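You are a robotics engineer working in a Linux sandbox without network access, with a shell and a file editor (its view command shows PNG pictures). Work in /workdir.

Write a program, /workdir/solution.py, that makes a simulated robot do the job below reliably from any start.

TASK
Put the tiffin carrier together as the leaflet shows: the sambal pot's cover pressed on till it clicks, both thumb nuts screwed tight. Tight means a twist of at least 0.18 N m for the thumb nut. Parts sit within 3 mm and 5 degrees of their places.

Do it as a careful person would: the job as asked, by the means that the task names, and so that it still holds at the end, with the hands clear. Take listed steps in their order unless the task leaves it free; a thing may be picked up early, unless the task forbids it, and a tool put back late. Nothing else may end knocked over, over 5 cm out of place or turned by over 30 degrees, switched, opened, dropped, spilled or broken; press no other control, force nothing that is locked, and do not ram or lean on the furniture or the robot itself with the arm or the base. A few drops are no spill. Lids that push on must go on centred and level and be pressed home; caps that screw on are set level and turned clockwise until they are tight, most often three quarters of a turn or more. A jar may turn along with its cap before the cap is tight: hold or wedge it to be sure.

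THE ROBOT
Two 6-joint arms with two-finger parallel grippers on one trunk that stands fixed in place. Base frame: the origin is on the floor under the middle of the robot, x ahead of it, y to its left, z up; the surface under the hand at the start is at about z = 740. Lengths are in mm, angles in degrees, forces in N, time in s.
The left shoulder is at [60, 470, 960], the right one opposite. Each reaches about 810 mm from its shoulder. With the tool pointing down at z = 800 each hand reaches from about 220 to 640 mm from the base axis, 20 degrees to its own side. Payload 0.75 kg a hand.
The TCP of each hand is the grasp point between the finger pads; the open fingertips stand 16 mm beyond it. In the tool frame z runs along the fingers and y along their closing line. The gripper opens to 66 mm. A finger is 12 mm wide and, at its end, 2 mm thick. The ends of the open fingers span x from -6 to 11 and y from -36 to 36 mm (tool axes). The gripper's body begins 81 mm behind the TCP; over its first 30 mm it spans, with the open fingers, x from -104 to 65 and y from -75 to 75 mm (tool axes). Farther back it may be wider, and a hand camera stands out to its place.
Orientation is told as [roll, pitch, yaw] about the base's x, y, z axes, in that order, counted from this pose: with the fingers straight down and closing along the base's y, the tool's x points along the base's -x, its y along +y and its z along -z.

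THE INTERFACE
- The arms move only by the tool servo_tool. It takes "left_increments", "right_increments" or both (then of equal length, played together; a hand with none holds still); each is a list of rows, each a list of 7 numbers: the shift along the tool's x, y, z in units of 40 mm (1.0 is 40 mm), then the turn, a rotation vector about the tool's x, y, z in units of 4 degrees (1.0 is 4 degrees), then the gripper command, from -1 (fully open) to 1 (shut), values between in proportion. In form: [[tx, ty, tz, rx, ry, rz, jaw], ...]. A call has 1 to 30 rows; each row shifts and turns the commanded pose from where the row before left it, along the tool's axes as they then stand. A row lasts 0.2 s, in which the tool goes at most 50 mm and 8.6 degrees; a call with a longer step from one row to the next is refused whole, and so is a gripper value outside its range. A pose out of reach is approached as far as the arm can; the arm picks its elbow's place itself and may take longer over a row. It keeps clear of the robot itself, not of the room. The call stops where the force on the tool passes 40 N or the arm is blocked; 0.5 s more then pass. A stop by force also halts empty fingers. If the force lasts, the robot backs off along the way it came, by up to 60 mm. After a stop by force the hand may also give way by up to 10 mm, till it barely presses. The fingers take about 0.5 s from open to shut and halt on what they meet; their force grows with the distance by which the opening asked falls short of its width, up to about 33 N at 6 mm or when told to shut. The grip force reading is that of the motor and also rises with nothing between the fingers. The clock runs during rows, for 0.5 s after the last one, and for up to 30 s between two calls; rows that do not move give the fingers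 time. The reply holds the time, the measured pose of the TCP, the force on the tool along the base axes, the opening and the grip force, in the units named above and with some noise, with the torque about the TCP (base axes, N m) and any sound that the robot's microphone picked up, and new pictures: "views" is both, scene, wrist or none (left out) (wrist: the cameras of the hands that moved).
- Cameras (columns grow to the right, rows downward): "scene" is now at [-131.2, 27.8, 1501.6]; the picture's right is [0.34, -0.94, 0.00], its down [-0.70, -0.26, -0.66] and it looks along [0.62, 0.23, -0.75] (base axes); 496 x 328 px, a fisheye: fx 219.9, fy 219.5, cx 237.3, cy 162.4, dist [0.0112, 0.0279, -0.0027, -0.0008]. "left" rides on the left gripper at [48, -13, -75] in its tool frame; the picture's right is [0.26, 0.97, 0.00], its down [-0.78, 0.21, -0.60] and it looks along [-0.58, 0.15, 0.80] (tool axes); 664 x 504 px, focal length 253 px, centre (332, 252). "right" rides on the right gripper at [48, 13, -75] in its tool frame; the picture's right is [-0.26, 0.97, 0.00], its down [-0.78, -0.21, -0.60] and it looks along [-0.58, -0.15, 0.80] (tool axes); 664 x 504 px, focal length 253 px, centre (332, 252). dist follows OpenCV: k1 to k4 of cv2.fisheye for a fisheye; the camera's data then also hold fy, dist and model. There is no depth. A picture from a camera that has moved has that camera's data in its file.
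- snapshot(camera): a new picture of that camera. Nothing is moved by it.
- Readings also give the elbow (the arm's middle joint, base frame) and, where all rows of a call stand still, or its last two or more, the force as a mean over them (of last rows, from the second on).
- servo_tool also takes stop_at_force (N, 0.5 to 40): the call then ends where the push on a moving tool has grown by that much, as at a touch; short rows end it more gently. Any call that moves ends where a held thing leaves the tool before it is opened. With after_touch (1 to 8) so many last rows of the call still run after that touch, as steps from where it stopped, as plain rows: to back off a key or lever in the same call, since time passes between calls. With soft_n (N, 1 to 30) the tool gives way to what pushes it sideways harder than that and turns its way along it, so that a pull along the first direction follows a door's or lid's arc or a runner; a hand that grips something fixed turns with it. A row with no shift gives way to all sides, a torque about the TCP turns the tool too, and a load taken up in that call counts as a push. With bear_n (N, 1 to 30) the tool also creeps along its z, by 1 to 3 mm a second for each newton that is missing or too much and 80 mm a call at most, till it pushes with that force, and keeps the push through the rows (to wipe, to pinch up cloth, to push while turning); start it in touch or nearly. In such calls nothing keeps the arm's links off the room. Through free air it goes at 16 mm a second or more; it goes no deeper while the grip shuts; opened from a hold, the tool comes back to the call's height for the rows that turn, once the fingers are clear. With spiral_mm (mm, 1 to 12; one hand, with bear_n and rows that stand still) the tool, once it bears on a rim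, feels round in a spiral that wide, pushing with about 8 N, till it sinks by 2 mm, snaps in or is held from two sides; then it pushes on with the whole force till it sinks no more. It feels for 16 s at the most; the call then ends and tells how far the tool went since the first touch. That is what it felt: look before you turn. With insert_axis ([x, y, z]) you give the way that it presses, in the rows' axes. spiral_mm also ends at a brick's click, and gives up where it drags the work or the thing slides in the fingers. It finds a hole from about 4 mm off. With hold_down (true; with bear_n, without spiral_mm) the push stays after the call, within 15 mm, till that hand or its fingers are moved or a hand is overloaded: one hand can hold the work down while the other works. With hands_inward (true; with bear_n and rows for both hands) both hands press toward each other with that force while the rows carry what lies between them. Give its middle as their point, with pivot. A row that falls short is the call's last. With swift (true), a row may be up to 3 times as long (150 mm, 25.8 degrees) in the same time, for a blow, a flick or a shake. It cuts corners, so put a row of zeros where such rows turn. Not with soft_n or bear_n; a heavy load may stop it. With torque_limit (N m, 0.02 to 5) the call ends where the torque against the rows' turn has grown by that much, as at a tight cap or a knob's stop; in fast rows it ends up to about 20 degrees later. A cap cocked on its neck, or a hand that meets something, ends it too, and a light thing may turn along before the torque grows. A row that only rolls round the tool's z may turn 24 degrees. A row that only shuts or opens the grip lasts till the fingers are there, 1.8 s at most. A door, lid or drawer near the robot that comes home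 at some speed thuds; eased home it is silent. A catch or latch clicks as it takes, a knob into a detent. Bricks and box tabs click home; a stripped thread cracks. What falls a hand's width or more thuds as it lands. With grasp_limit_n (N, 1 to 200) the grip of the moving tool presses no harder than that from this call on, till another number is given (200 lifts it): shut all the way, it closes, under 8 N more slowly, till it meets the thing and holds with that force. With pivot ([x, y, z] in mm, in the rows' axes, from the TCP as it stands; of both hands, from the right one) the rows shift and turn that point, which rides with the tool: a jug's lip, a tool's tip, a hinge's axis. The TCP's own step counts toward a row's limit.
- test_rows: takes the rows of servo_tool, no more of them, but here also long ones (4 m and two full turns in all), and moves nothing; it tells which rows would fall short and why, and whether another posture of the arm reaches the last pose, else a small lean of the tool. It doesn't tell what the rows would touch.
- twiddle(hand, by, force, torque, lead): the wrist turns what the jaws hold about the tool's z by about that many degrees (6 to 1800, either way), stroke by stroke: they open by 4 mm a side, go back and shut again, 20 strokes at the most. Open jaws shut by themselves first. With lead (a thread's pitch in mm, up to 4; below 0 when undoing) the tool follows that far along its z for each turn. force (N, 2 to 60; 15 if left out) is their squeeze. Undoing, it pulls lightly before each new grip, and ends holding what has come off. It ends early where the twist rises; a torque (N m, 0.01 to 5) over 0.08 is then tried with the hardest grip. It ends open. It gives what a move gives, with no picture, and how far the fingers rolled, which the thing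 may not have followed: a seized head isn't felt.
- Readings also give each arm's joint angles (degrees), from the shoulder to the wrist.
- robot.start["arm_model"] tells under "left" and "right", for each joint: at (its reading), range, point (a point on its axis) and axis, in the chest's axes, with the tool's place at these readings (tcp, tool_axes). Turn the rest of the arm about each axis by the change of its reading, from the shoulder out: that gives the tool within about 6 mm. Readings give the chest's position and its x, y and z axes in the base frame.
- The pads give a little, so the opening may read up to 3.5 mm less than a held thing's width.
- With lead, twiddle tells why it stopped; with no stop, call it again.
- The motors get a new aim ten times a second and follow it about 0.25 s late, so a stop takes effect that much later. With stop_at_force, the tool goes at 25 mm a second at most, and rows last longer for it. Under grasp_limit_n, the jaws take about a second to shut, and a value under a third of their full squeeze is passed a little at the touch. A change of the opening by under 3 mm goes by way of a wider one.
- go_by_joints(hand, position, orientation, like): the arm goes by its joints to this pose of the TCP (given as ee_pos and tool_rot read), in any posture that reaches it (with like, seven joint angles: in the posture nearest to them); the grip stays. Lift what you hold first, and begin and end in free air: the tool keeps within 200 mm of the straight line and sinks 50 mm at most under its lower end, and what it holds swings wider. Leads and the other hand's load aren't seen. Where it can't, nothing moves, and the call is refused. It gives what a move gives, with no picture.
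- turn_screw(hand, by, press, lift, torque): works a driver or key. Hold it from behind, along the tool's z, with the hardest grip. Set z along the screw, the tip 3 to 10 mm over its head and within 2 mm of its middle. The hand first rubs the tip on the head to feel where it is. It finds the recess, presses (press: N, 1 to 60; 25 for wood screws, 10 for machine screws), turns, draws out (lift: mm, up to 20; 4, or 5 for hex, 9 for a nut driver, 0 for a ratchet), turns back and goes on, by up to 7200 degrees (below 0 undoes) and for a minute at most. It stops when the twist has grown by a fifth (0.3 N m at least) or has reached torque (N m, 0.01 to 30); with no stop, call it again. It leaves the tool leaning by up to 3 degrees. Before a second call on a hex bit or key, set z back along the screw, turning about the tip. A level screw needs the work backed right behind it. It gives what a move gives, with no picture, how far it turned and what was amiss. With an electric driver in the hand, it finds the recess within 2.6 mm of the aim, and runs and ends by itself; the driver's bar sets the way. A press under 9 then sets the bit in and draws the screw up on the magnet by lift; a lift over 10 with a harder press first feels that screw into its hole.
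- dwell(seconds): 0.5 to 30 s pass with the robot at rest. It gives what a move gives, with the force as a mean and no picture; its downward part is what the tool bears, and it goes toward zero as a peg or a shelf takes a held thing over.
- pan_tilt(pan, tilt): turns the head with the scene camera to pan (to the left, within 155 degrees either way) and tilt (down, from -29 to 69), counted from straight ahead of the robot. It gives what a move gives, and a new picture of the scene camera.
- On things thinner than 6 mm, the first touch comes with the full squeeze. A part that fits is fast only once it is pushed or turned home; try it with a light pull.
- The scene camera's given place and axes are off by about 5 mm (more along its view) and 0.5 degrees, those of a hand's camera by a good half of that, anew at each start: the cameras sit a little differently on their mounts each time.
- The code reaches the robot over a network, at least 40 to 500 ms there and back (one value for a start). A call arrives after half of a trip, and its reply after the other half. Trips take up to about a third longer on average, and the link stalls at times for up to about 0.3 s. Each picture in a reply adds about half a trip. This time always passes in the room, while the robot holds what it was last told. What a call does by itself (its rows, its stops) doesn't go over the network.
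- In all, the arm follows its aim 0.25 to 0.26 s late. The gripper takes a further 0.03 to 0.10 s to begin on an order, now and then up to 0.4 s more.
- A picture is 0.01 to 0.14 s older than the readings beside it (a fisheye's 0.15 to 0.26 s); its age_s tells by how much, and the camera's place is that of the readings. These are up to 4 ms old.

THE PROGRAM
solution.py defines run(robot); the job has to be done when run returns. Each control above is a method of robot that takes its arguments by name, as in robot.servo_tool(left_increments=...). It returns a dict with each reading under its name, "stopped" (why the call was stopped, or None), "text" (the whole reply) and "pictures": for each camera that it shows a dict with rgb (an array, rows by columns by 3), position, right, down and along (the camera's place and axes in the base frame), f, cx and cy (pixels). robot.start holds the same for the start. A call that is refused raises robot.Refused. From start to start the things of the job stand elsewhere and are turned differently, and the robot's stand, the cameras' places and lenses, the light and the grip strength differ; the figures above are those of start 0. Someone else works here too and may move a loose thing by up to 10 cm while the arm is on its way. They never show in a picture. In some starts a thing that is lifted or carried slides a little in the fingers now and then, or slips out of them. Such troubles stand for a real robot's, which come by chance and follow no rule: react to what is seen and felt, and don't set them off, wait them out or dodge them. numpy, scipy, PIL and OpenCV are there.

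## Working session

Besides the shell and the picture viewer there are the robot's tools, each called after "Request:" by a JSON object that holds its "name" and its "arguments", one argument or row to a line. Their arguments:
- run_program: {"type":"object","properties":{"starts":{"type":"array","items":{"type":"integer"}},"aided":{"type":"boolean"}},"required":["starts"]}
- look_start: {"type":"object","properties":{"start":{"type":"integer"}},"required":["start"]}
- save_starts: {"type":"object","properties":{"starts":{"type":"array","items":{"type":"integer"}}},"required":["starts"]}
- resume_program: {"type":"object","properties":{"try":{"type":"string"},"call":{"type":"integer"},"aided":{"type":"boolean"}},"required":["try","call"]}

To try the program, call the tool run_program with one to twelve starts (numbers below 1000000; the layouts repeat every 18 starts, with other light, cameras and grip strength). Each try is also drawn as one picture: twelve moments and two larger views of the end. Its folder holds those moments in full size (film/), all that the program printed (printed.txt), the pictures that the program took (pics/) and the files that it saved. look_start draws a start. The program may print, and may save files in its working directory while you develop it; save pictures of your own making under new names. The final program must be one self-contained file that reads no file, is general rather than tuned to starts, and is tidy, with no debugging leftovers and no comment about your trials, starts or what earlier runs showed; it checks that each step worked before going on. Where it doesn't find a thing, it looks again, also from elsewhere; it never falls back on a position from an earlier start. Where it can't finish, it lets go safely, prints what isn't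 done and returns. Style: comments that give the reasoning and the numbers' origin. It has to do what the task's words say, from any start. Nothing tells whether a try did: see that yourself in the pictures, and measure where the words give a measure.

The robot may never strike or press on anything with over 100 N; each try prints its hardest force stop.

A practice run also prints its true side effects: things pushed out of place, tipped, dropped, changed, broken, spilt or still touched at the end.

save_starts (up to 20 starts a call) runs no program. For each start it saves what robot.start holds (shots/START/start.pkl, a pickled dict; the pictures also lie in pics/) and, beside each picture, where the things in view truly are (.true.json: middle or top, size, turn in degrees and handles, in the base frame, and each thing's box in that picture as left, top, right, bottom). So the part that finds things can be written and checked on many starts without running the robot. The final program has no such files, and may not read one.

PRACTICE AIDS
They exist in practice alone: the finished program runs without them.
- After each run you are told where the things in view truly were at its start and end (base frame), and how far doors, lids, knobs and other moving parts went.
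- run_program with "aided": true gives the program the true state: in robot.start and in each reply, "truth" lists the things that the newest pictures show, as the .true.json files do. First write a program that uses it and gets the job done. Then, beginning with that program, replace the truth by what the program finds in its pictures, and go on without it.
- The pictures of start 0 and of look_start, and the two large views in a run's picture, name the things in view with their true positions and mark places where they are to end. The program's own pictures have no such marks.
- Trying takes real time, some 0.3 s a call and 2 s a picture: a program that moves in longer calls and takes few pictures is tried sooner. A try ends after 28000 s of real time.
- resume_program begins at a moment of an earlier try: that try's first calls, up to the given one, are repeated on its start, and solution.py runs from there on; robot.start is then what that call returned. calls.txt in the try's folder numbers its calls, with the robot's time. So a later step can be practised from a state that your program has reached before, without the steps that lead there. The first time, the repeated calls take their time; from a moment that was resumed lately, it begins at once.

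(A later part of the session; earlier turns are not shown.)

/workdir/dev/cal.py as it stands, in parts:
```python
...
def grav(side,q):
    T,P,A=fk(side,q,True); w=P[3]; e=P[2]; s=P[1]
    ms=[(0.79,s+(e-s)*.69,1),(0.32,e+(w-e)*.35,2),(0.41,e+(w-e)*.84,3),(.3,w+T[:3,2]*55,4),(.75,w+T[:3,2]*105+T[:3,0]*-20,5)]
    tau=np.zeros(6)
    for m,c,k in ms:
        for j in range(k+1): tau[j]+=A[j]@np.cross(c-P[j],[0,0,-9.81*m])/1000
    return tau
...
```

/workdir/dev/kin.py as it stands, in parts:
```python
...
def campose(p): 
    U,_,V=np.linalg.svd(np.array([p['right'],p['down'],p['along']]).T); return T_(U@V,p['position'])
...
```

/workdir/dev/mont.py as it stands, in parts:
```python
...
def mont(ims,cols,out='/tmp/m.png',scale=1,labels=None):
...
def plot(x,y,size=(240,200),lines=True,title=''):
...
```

Request:
{"name": "run_program", "arguments": {
  "starts": [12,13,14,15,16,17]
}}

```text
start 12: the program ran to its end; ended at 221 s after 217 calls; force stops 0; side effects: none; picture: runs/007_start12/film.png
truly, at the start (base frame, mm): tiffin frame middle [379.0, -41.0, 824.0], turned 171.0 degrees; green tiffin tier middle [356.0, 360.0, 769.0], turned 93.0 degrees; yellow tiffin tier middle [517.0, 328.0, 769.0], turned 88.0 degrees; pink tiffin tier middle [397.0, -240.0, 769.0], turned 168.0 degrees; tier divider middle [363.0, 196.0, 762.0], turned -88.0 degrees; sambal pot middle [568.0, -60.0, 755.0], turned 113.0 degrees; tiffin lid middle [324.0, -412.0, 757.0], turned -69.0 degrees; tiffin handle middle [528.0, -478.0, 769.0], turned 179.0 degrees; sambal pot cover middle [562.0, -172.0, 746.0], turned -25.0 degrees; thumb nut middle [496.0, 70.0, 748.0], turned 178.0 degrees; thumb nut middle [647.0, -336.0, 748.0], turned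 -1.0 degrees; black tier tray middle [429.0, 279.0, 747.0], turned -88.0 degrees; black lid tray middle [432.0, -334.0, 745.0], turned -102.0 degrees; tiffin leaflet middle [726.0, -25.0, 873.0], turned -90.0 degrees
truly, at the end (base frame, mm): tiffin frame middle [379.0, -41.0, 824.0], turned 171.0 degrees; green tiffin tier middle [356.0, 360.0, 769.0], turned 93.0 degrees; yellow tiffin tier middle [517.0, 328.0, 769.0], turned 88.0 degrees; pink tiffin tier middle [397.0, -240.0, 769.0], turned 168.0 degrees; tier divider middle [363.0, 196.0, 762.0], turned -88.0 degrees; sambal pot middle [568.0, -60.0, 755.0], turned 113.0 degrees; tiffin lid middle [324.0, -412.0, 757.0], turned -69.0 degrees; tiffin handle middle [528.0, -478.0, 769.0], turned 179.0 degrees; sambal pot cover middle [562.0, -172.0, 746.0], turned -25.0 degrees; thumb nut middle [496.0, 70.0, 748.0], turned 178.0 degrees; thumb nut middle [647.0, -336.0, 748.0], turned -1.0 degrees; black tier tray middle [429.0, 279.0, 747.0], turned -88.0 degrees; black lid tray middle [432.0, -334.0, 745.0], turned -102.0 degrees; tiffin leaflet middle [726.0, -25.0, 873.0], turned -90.0 degrees

start 13: the program ran to its end; ended at 283 s after 217 calls; force stops 0; side effects: none; picture: runs/007_start13/film.png
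truly, at the start (base frame, mm): tiffin frame middle [366.0, 72.0, 824.0], turned -3.0 degrees; green tiffin tier middle [377.0, 410.0, 769.0], turned -90.0 degrees; yellow tiffin tier middle [523.0, 410.0, 769.0], turned -90.0 degrees; pink tiffin tier middle [377.0, -123.0, 769.0], turned -179.0 degrees; tier divider middle [380.0, 270.0, 762.0], turned -90.0 degrees; sambal pot middle [277.0, 286.0, 755.0], turned 44.0 degrees; tiffin lid middle [373.0, -303.0, 757.0], turned -11.0 degrees; tiffin handle middle [556.0, -350.0, 769.0], turned 0.0 degrees; sambal pot cover middle [685.0, -228.0, 746.0], turned -19.0 degrees; thumb nut middle [669.0, 321.0, 748.0], turned -122.0 degrees; thumb nut middle [565.0, 87.0, 748.0], turned -31.0 degrees; black lid tray middle [433.0, -207.0, 745.0], turned -89.0 degrees; black tier tray middle [450.0, 350.0, 747.0], turned -90.0 degrees; tiffin leaflet middle [719.0, 70.0, 873.0], turned -90.0 degrees
truly, at the end (base frame, mm): tiffin frame middle [366.0, 72.0, 824.0], turned -3.0 degrees; green tiffin tier middle [377.0, 410.0, 769.0], turned -90.0 degrees; yellow tiffin tier middle [523.0, 410.0, 769.0], turned -90.0 degrees; pink tiffin tier middle [377.0, -123.0, 769.0], turned -179.0 degrees; tier divider middle [380.0, 270.0, 762.0], turned -90.0 degrees; sambal pot middle [277.0, 286.0, 755.0], turned 44.0 degrees; tiffin lid middle [373.0, -303.0, 757.0], turned -11.0 degrees; tiffin handle middle [556.0, -350.0, 769.0], turned 0.0 degrees; sambal pot cover middle [685.0, -228.0, 746.0], turned -19.0 degrees; thumb nut middle [669.0, 321.0, 748.0], turned -122.0 degrees; thumb nut middle [565.0, 87.0, 748.0], turned -31.0 degrees; black lid tray middle [433.0, -207.0, 745.0], turned -89.0 degrees; black tier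 tray middle [450.0, 350.0, 747.0], turned -90.0 degrees; tiffin leaflet middle [719.0, 70.0, 873.0], turned -90.0 degrees

start 14: the program ran to its end; ended at 219 s after 217 calls; force stops 0; side effects: none; picture: runs/007_start14/film.png
truly, at the start (base frame, mm): tiffin frame middle [460.0, -53.0, 824.0], turned 115.0 degrees; green tiffin tier middle [345.0, 357.0, 769.0], turned -17.0 degrees; yellow tiffin tier middle [516.0, 257.0, 769.0], turned -98.0 degrees; pink tiffin tier middle [380.0, -259.0, 769.0], turned -180.0 degrees; tier divider middle [353.0, 184.0, 762.0], turned -93.0 degrees; sambal pot middle [508.0, 124.0, 759.0], turned -90.0 degrees; tiffin lid middle [388.0, -444.0, 757.0], turned 162.0 degrees; tiffin handle middle [541.0, -402.0, 770.0], turned -90.0 degrees; sambal pot cover middle [677.0, -339.0, 746.0], turned 124.0 degrees; thumb nut middle [317.0, 32.0, 748.0], turned 20.0 degrees; thumb nut middle [523.0, -281.0, 752.0], turned 31.0 degrees; black lid tray middle [435.0, -343.0, 745.0], turned -90.0 degrees; black tier tray middle [427.0, 260.0, 747.0], turned -93.0 degrees; tiffin leaflet middle [716.0, -13.0, 873.0], turned -89.0 degrees
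truly, at the end (base frame, mm): tiffin frame middle [460.0, -53.0, 824.0], turned 115.0 degrees; green tiffin tier middle [345.0, 357.0, 769.0], turned -17.0 degrees; yellow tiffin tier middle [516.0, 257.0, 769.0], turned -98.0 degrees; pink tiffin tier middle [380.0, -259.0, 769.0], turned -180.0 degrees; tier divider middle [353.0, 184.0, 762.0], turned -93.0 degrees; sambal pot middle [508.0, 124.0, 759.0], turned -90.0 degrees; tiffin lid middle [388.0, -444.0, 757.0], turned 162.0 degrees; tiffin handle middle [541.0, -402.0, 770.0], turned -90.0 degrees; sambal pot cover middle [677.0, -339.0, 746.0], turned 124.0 degrees; thumb nut middle [317.0, 32.0, 748.0], turned 20.0 degrees; thumb nut middle [523.0, -281.0, 752.0], turned 31.0 degrees; black tier tray middle [427.0, 260.0, 747.0], turned -93.0 degrees; black lid tray middle [435.0, -343.0, 745.0], turned -90.0 degrees; tiffin leaflet middle [716.0, -13.0, 873.0], turned -89.0 degrees

start 15: the program ran to its end; ended at 200 s after 217 calls; force stops 0; side effects: none; picture: runs/007_start15/film.png
truly, at the start (base frame, mm): tiffin frame middle [593.0, -46.0, 824.0], turned -92.0 degrees; green tiffin tier middle [456.0, 392.0, 769.0], turned -80.0 degrees; yellow tiffin tier middle [635.0, 374.0, 770.0], turned -71.0 degrees; pink tiffin tier middle [473.0, -275.0, 769.0], turned -175.0 degrees; tier divider middle [453.0, 213.0, 762.0], turned -98.0 degrees; sambal pot middle [631.0, 226.0, 759.0], turned -117.0 degrees; tiffin lid middle [467.0, -459.0, 757.0], turned -10.0 degrees; tiffin handle middle [667.0, -487.0, 769.0], turned -69.0 degrees; sambal pot cover middle [627.0, -348.0, 750.0], turned 77.0 degrees; thumb nut middle [453.0, 68.0, 748.0], turned -151.0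 degrees; thumb nut middle [372.0, -119.0, 748.0], turned 33.0 degrees; black lid tray middle [542.0, -367.0, 745.0], turned -82.0 degrees
truly, at the end (base frame, mm): tiffin frame middle [593.0, -46.0, 824.0], turned -92.0 degrees; green tiffin tier middle [456.0, 392.0, 769.0], turned -80.0 degrees; yellow tiffin tier middle [635.0, 374.0, 770.0], turned -71.0 degrees; pink tiffin tier middle [473.0, -275.0, 769.0], turned -175.0 degrees; tier divider middle [453.0, 213.0, 762.0], turned -98.0 degrees; sambal pot middle [631.0, 226.0, 759.0], turned -117.0 degrees; tiffin lid middle [467.0, -459.0, 757.0], turned -10.0 degrees; tiffin handle middle [667.0, -487.0, 769.0], turned -69.0 degrees; sambal pot cover middle [627.0, -348.0, 750.0], turned 77.0 degrees; thumb nut middle [453.0, 68.0, 748.0], turned -151.0 degrees; thumb nut middle [372.0, -119.0, 748.0], turned 33.0 degrees; black tier tray middle [534.0, 283.0, 747.0], turned -98.0 degrees; black lid tray middle [542.0, -367.0, 745.0], turned -82.0 degrees

start 16: the program ran to its end; ended at 207 s after 217 calls; force stops 0; side effects: none; picture: runs/007_start16/film.png
truly, at the start (base frame, mm): tiffin frame middle [427.0, 59.0, 824.0], turned -114.0 degrees; green tiffin tier middle [463.0, 437.0, 769.0], turned 76.0 degrees; yellow tiffin tier middle [623.0, 410.0, 769.0], turned -90.0 degrees; pink tiffin tier middle [487.0, -149.0, 769.0], turned -65.0 degrees; tier divider middle [480.0, 270.0, 762.0], turned -90.0 degrees; sambal pot middle [465.0, 224.0, 759.0], turned 144.0 degrees; tiffin lid middle [470.0, -318.0, 757.0], turned 174.0 degrees; tiffin handle middle [604.0, -394.0, 769.0], turned -120.0 degrees; sambal pot cover middle [659.0, -180.0, 750.0],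 turned 61.0 degrees; thumb nut middle [652.0, 121.0, 748.0], turned -151.0 degrees; black tier tray middle [550.0, 350.0, 747.0], turned -90.0 degrees; black lid tray middle [533.0, -249.0, 745.0], turned -96.0 degrees
truly, at the end (base frame, mm): tiffin frame middle [427.0, 59.0, 824.0], turned -114.0 degrees; green tiffin tier middle [463.0, 437.0, 769.0], turned 76.0 degrees; yellow tiffin tier middle [623.0, 410.0, 769.0], turned -90.0 degrees; pink tiffin tier middle [487.0, -149.0, 769.0], turned -65.0 degrees; tier divider middle [480.0, 270.0, 762.0], turned -90.0 degrees; sambal pot middle [465.0, 224.0, 759.0], turned 144.0 degrees; tiffin lid middle [470.0, -318.0, 757.0], turned 174.0 degrees; tiffin handle middle [604.0, -394.0, 769.0], turned -120.0 degrees; sambal pot cover middle [659.0, -180.0, 750.0], turned 61.0 degrees; thumb nut middle [652.0, 121.0, 748.0], turned -151.0 degrees; black tier tray middle [550.0, 350.0, 747.0], turned -90.0 degrees; black lid tray middle [533.0, -249.0, 745.0], turned -96.0 degrees

start 17: the program ran to its end; ended at 198 s after 217 calls; force stops 0; side effects: none; picture: runs/007_start17/film.png
truly, at the start (base frame, mm): tiffin frame middle [455.0, 110.0, 824.0], turned -90.0 degrees; green tiffin tier middle [355.0, 455.0, 769.0], turned -93.0 degrees; yellow tiffin tier middle [519.0, 357.0, 770.0], turned -102.0 degrees; pink tiffin tier middle [384.0, -75.0, 769.0], turned 103.0 degrees; tier divider middle [351.0, 315.0, 762.0], turned -93.0 degrees; sambal pot middle [353.0, 86.0, 755.0], turned 6.0 degrees; tiffin lid middle [408.0, -236.0, 757.0], turned -179.0 degrees; tiffin handle middle [490.0, -84.0, 770.0], turned 83.0 degrees; sambal pot cover middle [553.0, 64.0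, 746.0], turned -99.0 degrees; thumb nut middle [542.0, 125.0, 748.0], turned 96.0 degrees; thumb nut middle [604.0, -380.0, 748.0], turned -61.0 degrees; black lid tray middle [462.0, -160.0, 745.0], turned -89.0 degrees; black tier tray middle [425.0, 391.0, 747.0], turned -93.0 degrees
truly, at the end (base frame, mm): tiffin frame middle [455.0, 110.0, 824.0], turned -90.0 degrees; green tiffin tier middle [355.0, 455.0, 769.0], turned -93.0 degrees; yellow tiffin tier middle [519.0, 357.0, 770.0], turned -102.0 degrees; pink tiffin tier middle [384.0, -75.0, 769.0], turned 103.0 degrees; tier divider middle [351.0, 315.0, 762.0], turned -93.0 degrees; sambal pot middle [353.0, 86.0, 755.0], turned 6.0 degrees; tiffin lid middle [408.0, -236.0, 757.0], turned -179.0 degrees; tiffin handle middle [490.0, -84.0, 770.0], turned 83.0 degrees; sambal pot cover middle [553.0, 64.0, 746.0], turned -99.0 degrees; thumb nut middle [542.0, 125.0, 748.0], turned 96.0 degrees; thumb nut middle [604.0, -380.0, 748.0], turned -61.0 degrees; black lid tray middle [462.0, -160.0, 745.0], turned -89.0 degrees; black tier tray middle [425.0, 391.0, 747.0], turned -93.0 degrees; tiffin leaflet middle [730.0, 110.0, 873.0], turned -90.0 degrees
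```

```bash
cd /workdir; cat > /tmp/l3.py <<'E'
import sys; sys.path.insert(0,'/workdir/dev')
from base import *
from mont import *; ims=[]
for k in range(6):
    L=pickle.load(open(f'runs/007_start{12+k}/log.pkl','rb')); C=np.array([l[1] for l in L]); Q=np.array([l[2] for l in L]); tag=np.array([l[0] for l in L]); r=tag=='ramp'
    ims.append(plot((C-C[0])[r,k],(Q-C[0])[r,k],(380,260),title='q%d vs cmd'%k))
    dQ=np.diff(Q,axis=0,prepend=Q[:1]); s=tag=='step'
    ims.append(plot(dQ[s,k],np.c_[(C-Q)[s,k],(C-Q)[np.roll(s,1),k]],(380,260),lines=False,title='lag vs dq'))
    ims.append(plot(np.arange(len(L)),np.delete(C-Q,k,1),(380,260),title='other lags'))
    ims.append(plot(np.arange(len(L)),(C-Q)[:,k],(380,260),title='lag'))
mont(ims,4)
E
python3 /tmp/l3.py
```

```text
(no output)
```

View /tmp/m.png

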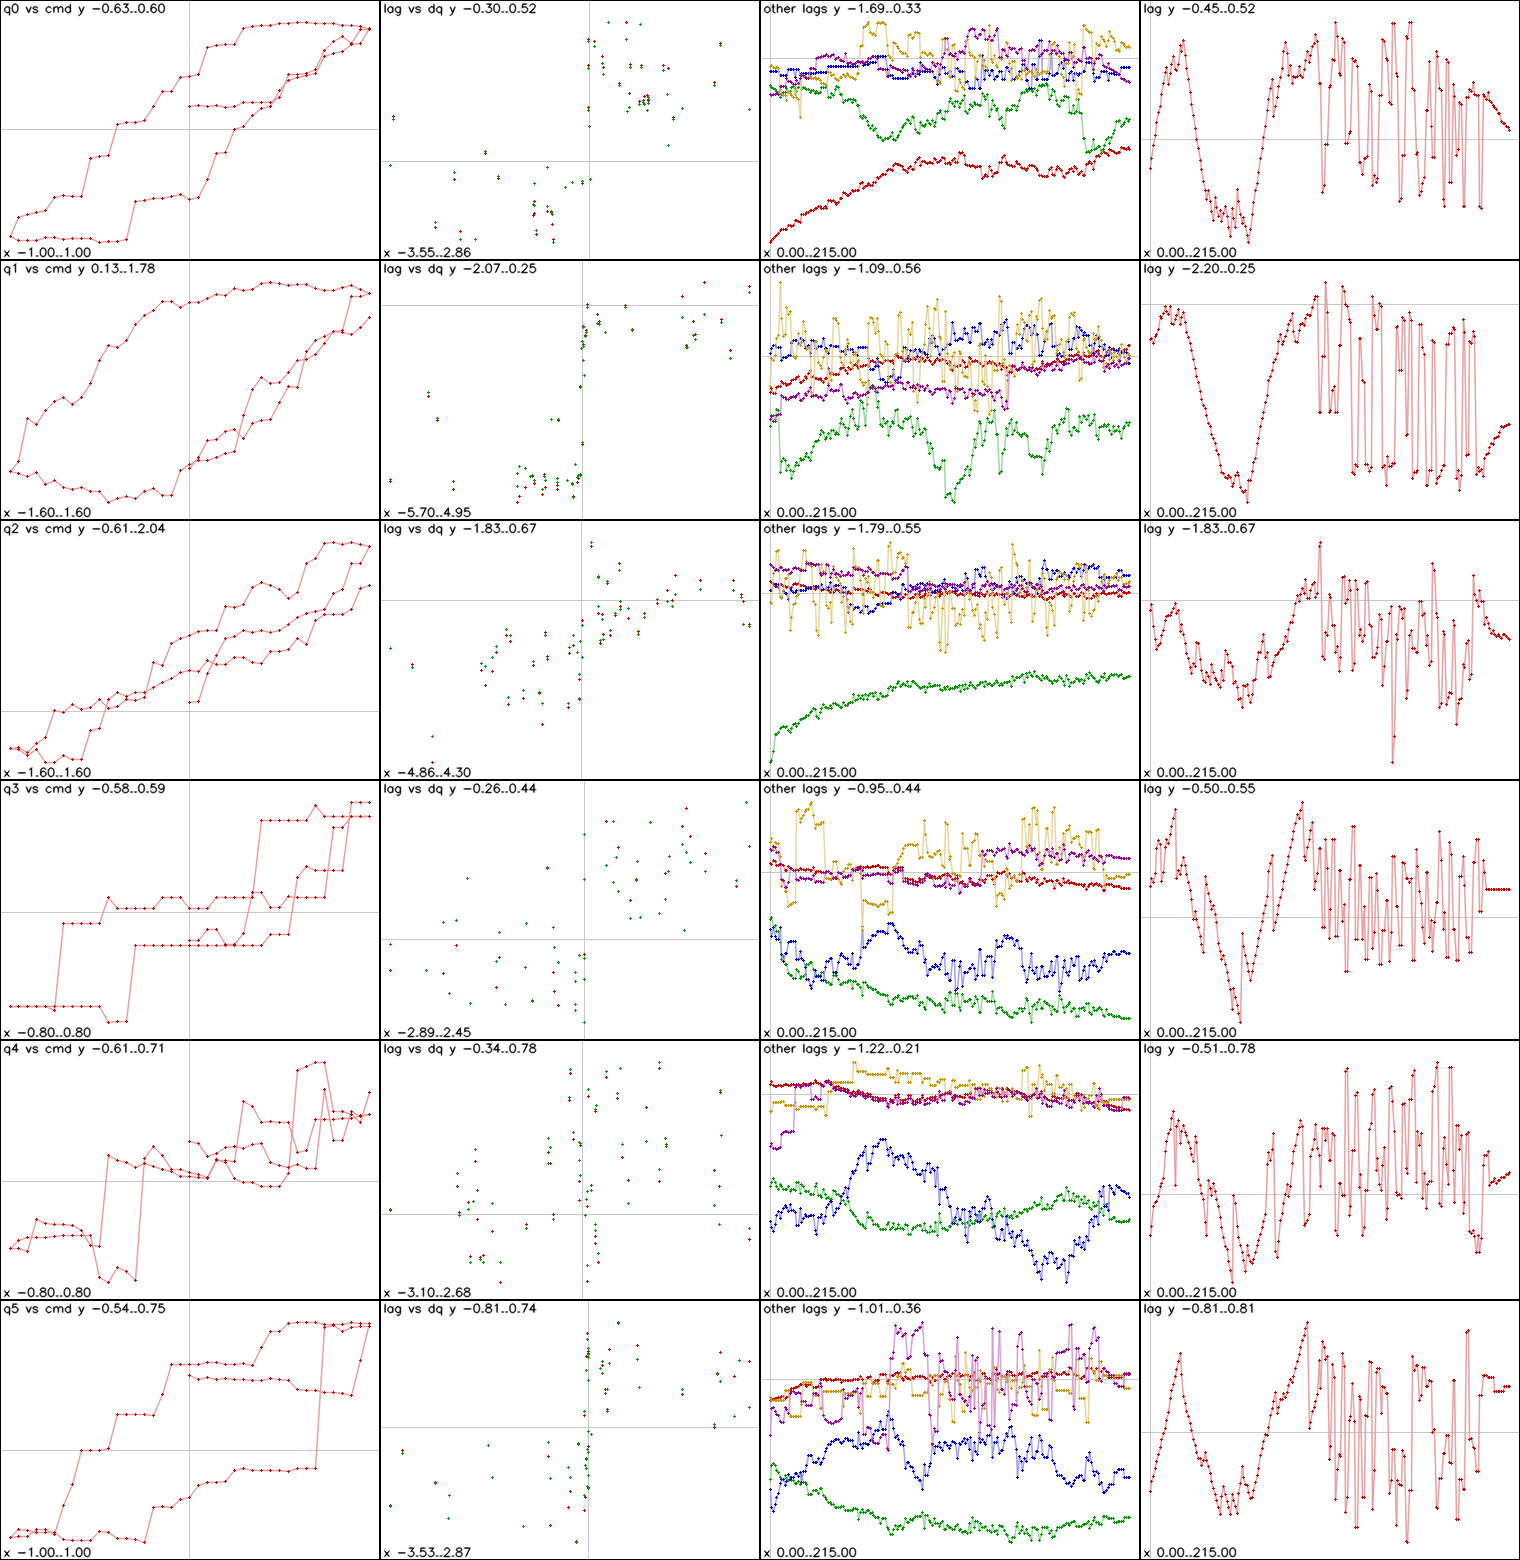

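```bash
cd /workdir; sed -n 5,7p runs/007_start16/calls.txt | cut -c1-300; python3 - <<'E'
import sys; sys.path.insert(0,'/workdir/dev')
from cal import *
L=pickle.load(open(f'runs/007_start16/log.pkl','rb')); 
for i in list(range(14,34))+list(range(100,112))+list(range(198,212)):
    l=L[i]; r=l[3]; T,P,A=fk('left',l[2],True); F=np.array(r['left_wrist_force']); M=np.array(r['left_ft_torque'])
    tau=np.array([A[j]@(M+np.cross(T[:3,3]-P[j],F)/1000) for j in range(6)])
    print(i,l[0][:2],'c %.2f'%(l[1]-L[0][1])[4],'q',l[2]-L[0][1],'tau',np.round(tau,1),r['left_joint angles'][4:])
E
```

```text
5 4.2 s servo_tool
6 5.0 s servo_tool
7 5.8 s servo_tool
14 ra c 0.56 q [-0.07  0.62  0.75  0.07  0.07  0.24] tau [-0.2 -0.6 -1.  -0.1 -0.4  0.1] [0.0, 86.0, 53.6]
15 ra c 0.60 q [-0.06  0.63  0.77  0.05  0.55 -0.05] tau [-0.1  0.1  1.2  0.   0.9  0.1] [0.0, 86.4, 53.8]
16 ra c 0.64 q [-0.06  0.57  0.85  0.1   0.24 -0.06] tau [ 0.  -0.4 -0.4 -0.  -0.1  0. ] [0.0, 86.2, 53.8]
17 ra c 0.68 q [-0.06  0.57  0.85  0.1   0.24 -0.06] tau [ 0.2 -0.8 -0.8  0.  -0.2  0. ] [0.0, 86.2, 53.8]
18 ra c 0.72 q [-0.06  0.64  0.74  0.07  0.42 -0.05] tau [-0.  -0.   0.2 -0.   0.1  0.1] [0.0, 86.3, 53.8]
19 ra c 0.76 q [-0.06  0.58  0.83  0.07  0.39 -0.06] tau [-0.2 -0.   0.3 -0.1  0.2  0. ] [0.0, 86.4, 53.8]
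20 ra c 0.80 q [-0.07  0.6   0.81  0.07  0.4  -0.06] tau [-0.2 -0.2 -0.5 -0.1 -0.3  0. ] [0.0, 86.3, 53.9]
21 ra c 0.76 q [-0.07  0.63  0.78  0.07  0.39 -0.06] tau [-0.1 -0.8 -1.9 -0.1 -1.   0. ] [0.0, 86.3, 53.9]
22 ra c 0.72 q [-0.07  0.63  0.79  0.07  0.38 -0.06] tau [ 0.1 -0.5 -1.6 -0.  -1.   0. ] [-0.1, 86.3, 53.9]
23 ra c 0.68 q [-0.07  0.63  0.79  0.07  0.38 -0.06] tau [ 0.  -0.5  0.1 -0.   0.4  0.1] [-0.1, 86.2, 53.9]
24 ra c 0.64 q [-0.07  0.65  0.78  0.07  0.37 -0.07] tau [ 0.3 -0.1  0.3  0.1  0.4  0. ] [-0.1, 86.2, 53.9]
25 ra c 0.60 q [-0.08  0.65  0.78  0.08  0.37  0.03] tau [ 0.1 -0.3  0.2 -0.   0.3  0. ] [-0.1, 86.2, 53.9]
26 ra c 0.56 q [-0.08  0.65  0.78  0.08  0.37  0.03] tau [-0.2 -0.4  0.3 -0.1  0.5  0. ] [-0.1, 86.2, 53.9]
27 ra c 0.52 q [-0.09  0.6   0.88  0.1   0.18  0.01] tau [-0.2 -0.5 -1.  -0.2 -0.5  0. ] [-0.1, 86.1, 53.9]
28 ra c 0.48 q [-0.08  0.58  0.91  0.1   0.17  0.02] tau [-0.3 -0.1  0.4 -0.2  0.3  0. ] [-0.1, 86.2, 53.9]
29 ra c 0.44 q [-0.08  0.65  0.8   0.08  0.35  0.03] tau [-0.3  0.4  1.2 -0.2  0.7 -0. ] [-0.1, 86.2, 53.9]
30 ra c 0.40 q [-0.08  0.65  0.8   0.08  0.35  0.03] tau [-0.5  0.3  0.9 -0.2  0.5  0. ] [-0.1, 86.2, 53.9]
31 ra c 0.36 q [-0.06  0.66  0.78  0.07  0.36 -0.06] tau [ 0.1  0.2  1.1 -0.1  0.7 -0.1] [-0.1, 86.2, 53.9]
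32 ra c 0.32 q [-0.06  0.62  0.83  0.07  0.35 -0.05] tau [ 0.   0.4  2.  -0.   1.3 -0. ] [-0.1, 86.3, 53.9]
33 ra c 0.28 q [-0.09  0.65  0.79  0.13  0.44 -0.08] tau [-0.6  1.   2.9 -0.3  1.8 -0. ] [-0.1, 86.3, 53.9]
100 ra c 0.80 q [ 0.03  0.92  0.47 -0.08  0.53  0.05] tau [ 0.2 -0.1 -1.4  0.  -1.1 -0. ] [0.1, 86.3, 53.8]
101 st c 2.88 q [ 0.01  0.77  0.71 -0.08  2.65 -0.02] tau [-0.   0.3  0.7 -0.1  0.3 -0. ] [0.1, 88.6, 53.8]
102 st c 2.88 q [ 0.02  0.83  0.62 -0.1   2.83  0.  ] tau [-0.1  0.4  0.9 -0.1  0.4 -0. ] [0.1, 88.7, 53.8]
103 st c 4.54 q [ 0.    0.87  0.61 -0.1   4.16  0.04] tau [-0.1 -0.  -0.5 -0.1 -0.4 -0. ] [0.1, 90.1, 53.8]
104 st c 4.54 q [ 0.    0.87  0.61 -0.1   4.16  0.04] tau [-0.1 -0.4 -0.8 -0.1 -0.4 -0. ] [0.1, 90.1, 53.8]
105 st c 3.92 q [-0.02  0.88  0.6  -0.01  3.6  -0.01] tau [ 0.1 -0.6 -2.1 -0.  -1.3  0. ] [0.1, 89.5, 53.8]
106 st c 3.92 q [-0.02  0.89  0.67 -0.01  3.53 -0.01] tau [ 0.1 -0.7 -2.6  0.  -1.6  0. ] [0.1, 89.4, 53.8]
107 st c 3.69 q [-0.02  0.86  0.73 -0.01  3.49 -0.01] tau [ 0.1 -0.3 -0.5 -0.1 -0.3 -0. ] [0.1, 89.4, 53.8]
108 st c 3.69 q [-0.02  0.86  0.73 -0.01  3.49 -0.01] tau [-0.  -0.1 -0.6 -0.  -0.4 -0. ] [0.1, 89.4, 53.8]
109 st c 5.19 q [ 0.03  0.83  0.84 -0.09  4.83  0.02] tau [ 0.  -0.1 -0.2  0.  -0.2 -0. ] [0.1, 90.7, 53.8]
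110 st c 5.19 q [ 0.02  0.81  0.84 -0.09  4.85  0.01] tau [ 0.2  0.4 -0.  -0.  -0.3 -0. ] [0.1, 90.8, 53.8]
111 st c 3.03 q [ 0.01  0.82  0.8  -0.05  3.24  0.01] tau [-0.2  0.8  2.1 -0.2  1.3  0. ] [0.1, 89.2, 53.8]
198 st c -5.51 q [ 0.04  0.74  0.66  0.03 -5.26 -0.  ] tau [-0.2  0.8  2.4 -0.1  1.5  0. ] [0.0, 80.7, 53.8]
199 st c -3.85 q [ 0.04  0.78  0.6   0.05 -4.02  0.07] tau [ 0.1 -0.5 -1.   0.1 -0.5 -0. ] [0.0, 81.8, 53.8]
200 st c -3.85 q [ 0.05  0.71  0.73  0.05 -4.08  0.07] tau [-0.4 -0.1  0.2 -0.2  0.2  0. ] [0.0, 81.9, 53.8]
201 cr c -3.85 q [ 0.05  0.71  0.73  0.05 -4.08  0.07] tau [ 0.3 -0.  -0.2  0.1 -0.2 -0. ] [0.0, 81.9, 53.8]
202 cr c -3.85 q [ 0.06  0.71  0.75  0.05 -4.1   0.09] tau [-0.3 -0.1 -0.1 -0.1 -0.1  0. ] [0.0, 81.9, 53.8]
203 cr c -3.85 q [ 0.07  0.81  0.59  0.03 -3.9   0.1 ] tau [ 0.1  0.   0.1  0.  -0.  -0. ] [0.0, 81.9, 53.8]
204 cr c -3.85 q [ 0.07  0.81  0.61  0.03 -3.92  0.1 ] tau [-0.4  0.3  0.2 -0.2  0.  -0. ] [0.0, 81.9, 53.8]
205 cr c -3.85 q [ 0.08  0.8   0.63  0.03 -3.93  0.1 ] tau [-0.2 -0.4 -0.  -0.1  0.2 -0. ] [0.0, 81.9, 53.8]
206 cr c -3.85 q [ 0.08  0.8   0.65  0.03 -3.95  0.1 ] tau [-0.  -0.2 -0.1 -0.   0.   0. ] [0.0, 81.9, 53.8]
207 cr c -3.85 q [ 0.08  0.82  0.59  0.03 -3.91  0.11] tau [-0.2  0.3  0.4 -0.1  0.1 -0.1] [0.0, 81.9, 53.8]
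208 cr c -3.85 q [ 0.08  0.83  0.61  0.03 -3.93  0.11] tau [ 0.1 -0.3 -0.1  0.   0.  -0.1] [0.0, 81.9, 53.8]
209 cr c -3.85 q [ 0.08  0.83  0.61  0.03 -3.93  0.11] tau [-0.4 -0.3 -0.  -0.2  0.1 -0. ] [0.0, 81.9, 53.8]
210 cr c -3.85 q [ 0.08  0.83  0.62  0.03 -3.95  0.11] tau [-0.3 -0.6 -0.2 -0.1  0.1 -0. ] [0.0, 81.9, 53.8]
211 cr c -3.85 q [ 0.1   0.82  0.63  0.03 -3.95  0.02] tau [-0.2  0.1  0.1 -0.1 -0.  -0. ] [0.0, 81.9, 53.8]
```

```bash
cd /workdir; cat > /tmp/l3.py <<'E'
import sys; sys.path.insert(0,'/workdir/dev')
from cal import *
from mont import *; ims=[]
for k in range(6):
    L=pickle.load(open(f'runs/007_start{12+k}/log.pkl','rb')); C=np.array([l[1] for l in L]); Q0=np.array([l[2] for l in L]); tag=np.array([l[0] for l in L]); r=tag=='ramp'
    J=np.array([l[3]['left_joint angles'] for l in L])[:,[0,1,3,4,5,6]]
    Q=J*[-1,1,1,-1,1,-1]-[0,0,90,0,0,0]
    if k==3: print(np.corrcoef(J[:,3],Q0[:,3])[0,1])
    print(k,(Q-Q0).mean(0),(Q-Q0).std(0))
    tau=[]
    for l in L:
        rr=l[3]; T,P,A=fk('left',l[2],True); F=np.array(rr['left_wrist_force']); M=np.array(rr['left_ft_torque']); tau.append([A[j]@(M+np.cross(T[:3,3]-P[j],F)/1000) for j in range(6)])
    tau=np.array(tau)
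    ims.append(plot((C-C[0])[r,k],(Q-C[0])[r,k],(380,240),title='q%d vs cmd'%k))
    dQ=np.diff(Q,axis=0,prepend=Q[:1]); s=tag=='step'
    ims.append(plot(dQ[s,k],np.c_[(C-Q)[s,k],(C-Q)[np.roll(s,1),k]],(380,240),lines=False,title='lag vs dq'))
    ims.append(plot(np.arange(len(L)),np.delete(C-Q,k,1),(380,240),title='other lags'))
    ims.append(plot((C-Q)[:,k],tau[:,k],(380,240),lines=False,title='tau vs lag'))
mont(ims,4)
E
python3 /tmp/l3.py
```

```text
0 [ 0.01  0.01 -0.01 -0.04  0.03  0.07] [0.03 0.04 0.05 0.04 0.05 0.04]
1 [ 0.01  0.01 -0.02 -0.04  0.04  0.05] [0.03 0.04 0.05 0.04 0.05 0.04]
2 [-0.    0.02 -0.01 -0.03  0.03  0.04] [0.04 0.05 0.06 0.04 0.06 0.04]
-0.9996565397336808
3 [ 0.01  0.01 -0.   -0.03  0.03  0.06] [0.03 0.04 0.06 0.04 0.06 0.05]
4 [-0.01  0.01 -0.02 -0.03  0.03  0.06] [0.04 0.04 0.05 0.04 0.05 0.05]
5 [-0.    0.02 -0.02 -0.04  0.03  0.05] [0.02 0.04 0.05 0.04 0.05 0.05]
```

View /tmp/m.png

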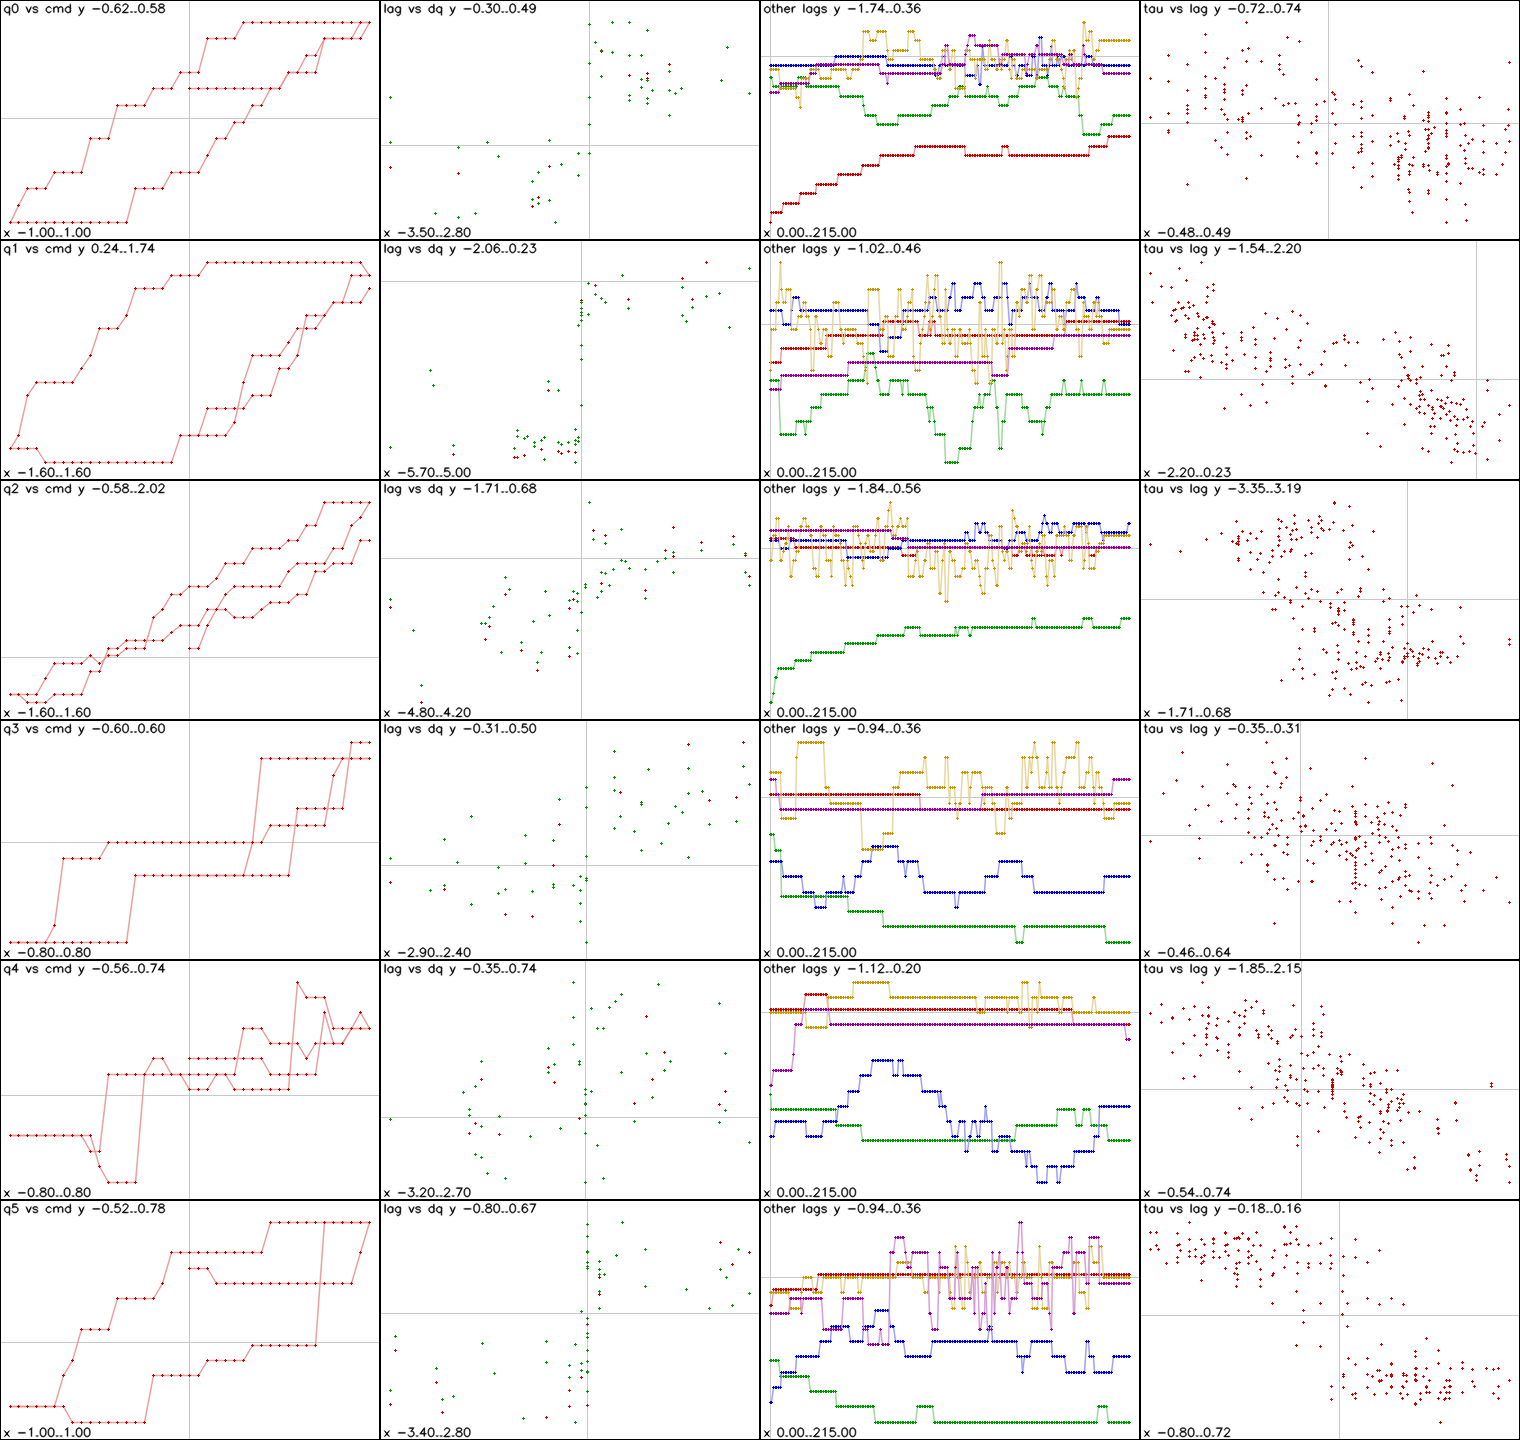

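```bash
cd /workdir; cat > /tmp/l4.py <<'E'
import sys; sys.path.insert(0,'/workdir/dev')
from cal import *
for k in range(6):
    L=pickle.load(open(f'runs/007_start{12+k}/log.pkl','rb')); C=np.array([l[1] for l in L]); tag=np.array([l[0] for l in L])
    J=np.array([l[3]['left_joint angles'] for l in L])[:,[0,1,3,4,5,6]]; Q=J*[-1,1,1,-1,1,-1]-[0,0,90,0,0,0]
    dQ=np.diff(Q,axis=0,prepend=Q[:1]); s=np.where((tag=='step')&(np.abs(dQ[:,k])>.15))[0]; lag=(C-Q)[s+1,k]; sg=np.sign(dQ[s,k])
    m,b=np.linalg.lstsq(np.c_[sg*0+1,sg],lag,rcond=None)[0]; e=lag-m-b*sg
    print(k,'n',len(s),'sag %.2f band %.2f rms %.2f autocorr %.2f'%(m,b,e.std(),np.corrcoef(e[1:],e[:-1])[0,1]),'corr with size %.2f'%np.corrcoef(e*sg,np.abs(dQ[s,k]))[0,1],'grav',grav('left',Q[0])[k].round(2))
    t=np.array([l[3]['t'] for l in L]); 
E
python3 /tmp/l4.py; python3 - <<'E'
import sys; sys.path.insert(0,'/workdir/dev')
from cal import *
L=pickle.load(open('/workdir/runs/006_start3/log.pkl','rb'))
for s in L['shots'][:6]:
    T=campose(s['pic'])@inv(s['mount']); print(ik(s['side'],T)-s['reading'],s['pic']['position'],s['pic']['along'],[k for k in s['pic']])
E
```

```text
0 n 44 sag 0.08 band 0.21 rms 0.12 autocorr 0.21 corr with size -0.31 grav 0.0
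1 n 39 sag -0.97 band 0.76 rms 0.24 autocorr 0.73 corr with size -0.22 grav 8.15
2 n 43 sag -0.41 band 0.36 rms 0.29 autocorr 0.37 corr with size 0.05 grav 4.46
3 n 40 sag 0.12 band 0.12 rms 0.12 autocorr 0.11 corr with size 0.05 grav -0.12
4 n 39 sag 0.19 band 0.09 rms 0.29 autocorr -0.14 corr with size 0.18 grav 0.06
5 n 31 sag -0.09 band 0.36 rms 0.18 autocorr 0.18 corr with size -0.12 grav 0.0
[ 0.01 -0.04  0.01  0.03  0.   -0.01] [ 278.9  287.  1078.5] [ 0.56  0.16 -0.81] ['position', 'right', 'down', 'along', 'f', 'cx', 'cy', 'age_s', 'rgb']
[-0.   -0.01 -0.02  0.22 -0.15 -0.05] [ 372.4  289.2 1076.4] [ 0.7   0.16 -0.69] ['position', 'right', 'down', 'along', 'f', 'cx', 'cy', 'age_s', 'rgb']
[ 0.07  0.02 -0.06 -0.08  0.03  0.14] [ 447.6  285.3 1057.9] [ 0.83  0.16 -0.53] ['position', 'right', 'down', 'along', 'f', 'cx', 'cy', 'age_s', 'rgb']
[-0.02 -0.15  0.08  0.07  0.12 -0.19] [ 410.6  352.4 1067.7] [ 0.42  0.59 -0.69] ['position', 'right', 'down', 'along', 'f', 'cx', 'cy', 'age_s', 'rgb']
[-0.02  0.12 -0.12  0.03  0.1  -0.05] [ 408.8  470.9 1079.1] [ 0.15 -0.51 -0.85] ['position', 'right', 'down', 'along', 'f', 'cx', 'cy', 'age_s', 'rgb']
[ 0.01  0.05 -0.06 -0.05  0.08  0.01] [ 425.2  342.  1060.2] [ 0.15 -0.72 -0.67] ['position', 'right', 'down', 'along', 'f', 'cx', 'cy', 'age_s', 'rgb']
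```

```bash
cd /workdir; python3 - <<'E'
import sys; sys.path.insert(0,'/workdir/dev')
from cal import *
L=pickle.load(open('/workdir/runs/006_start7/log.pkl','rb'))
mont([s['pic']['rgb'][::-1,::-1] for s in L['shots']],4,scale=.6,labels=[s['side']+str(i%9) for i,s in enumerate(L['shots'])])
E
```

```text
(no output)
```

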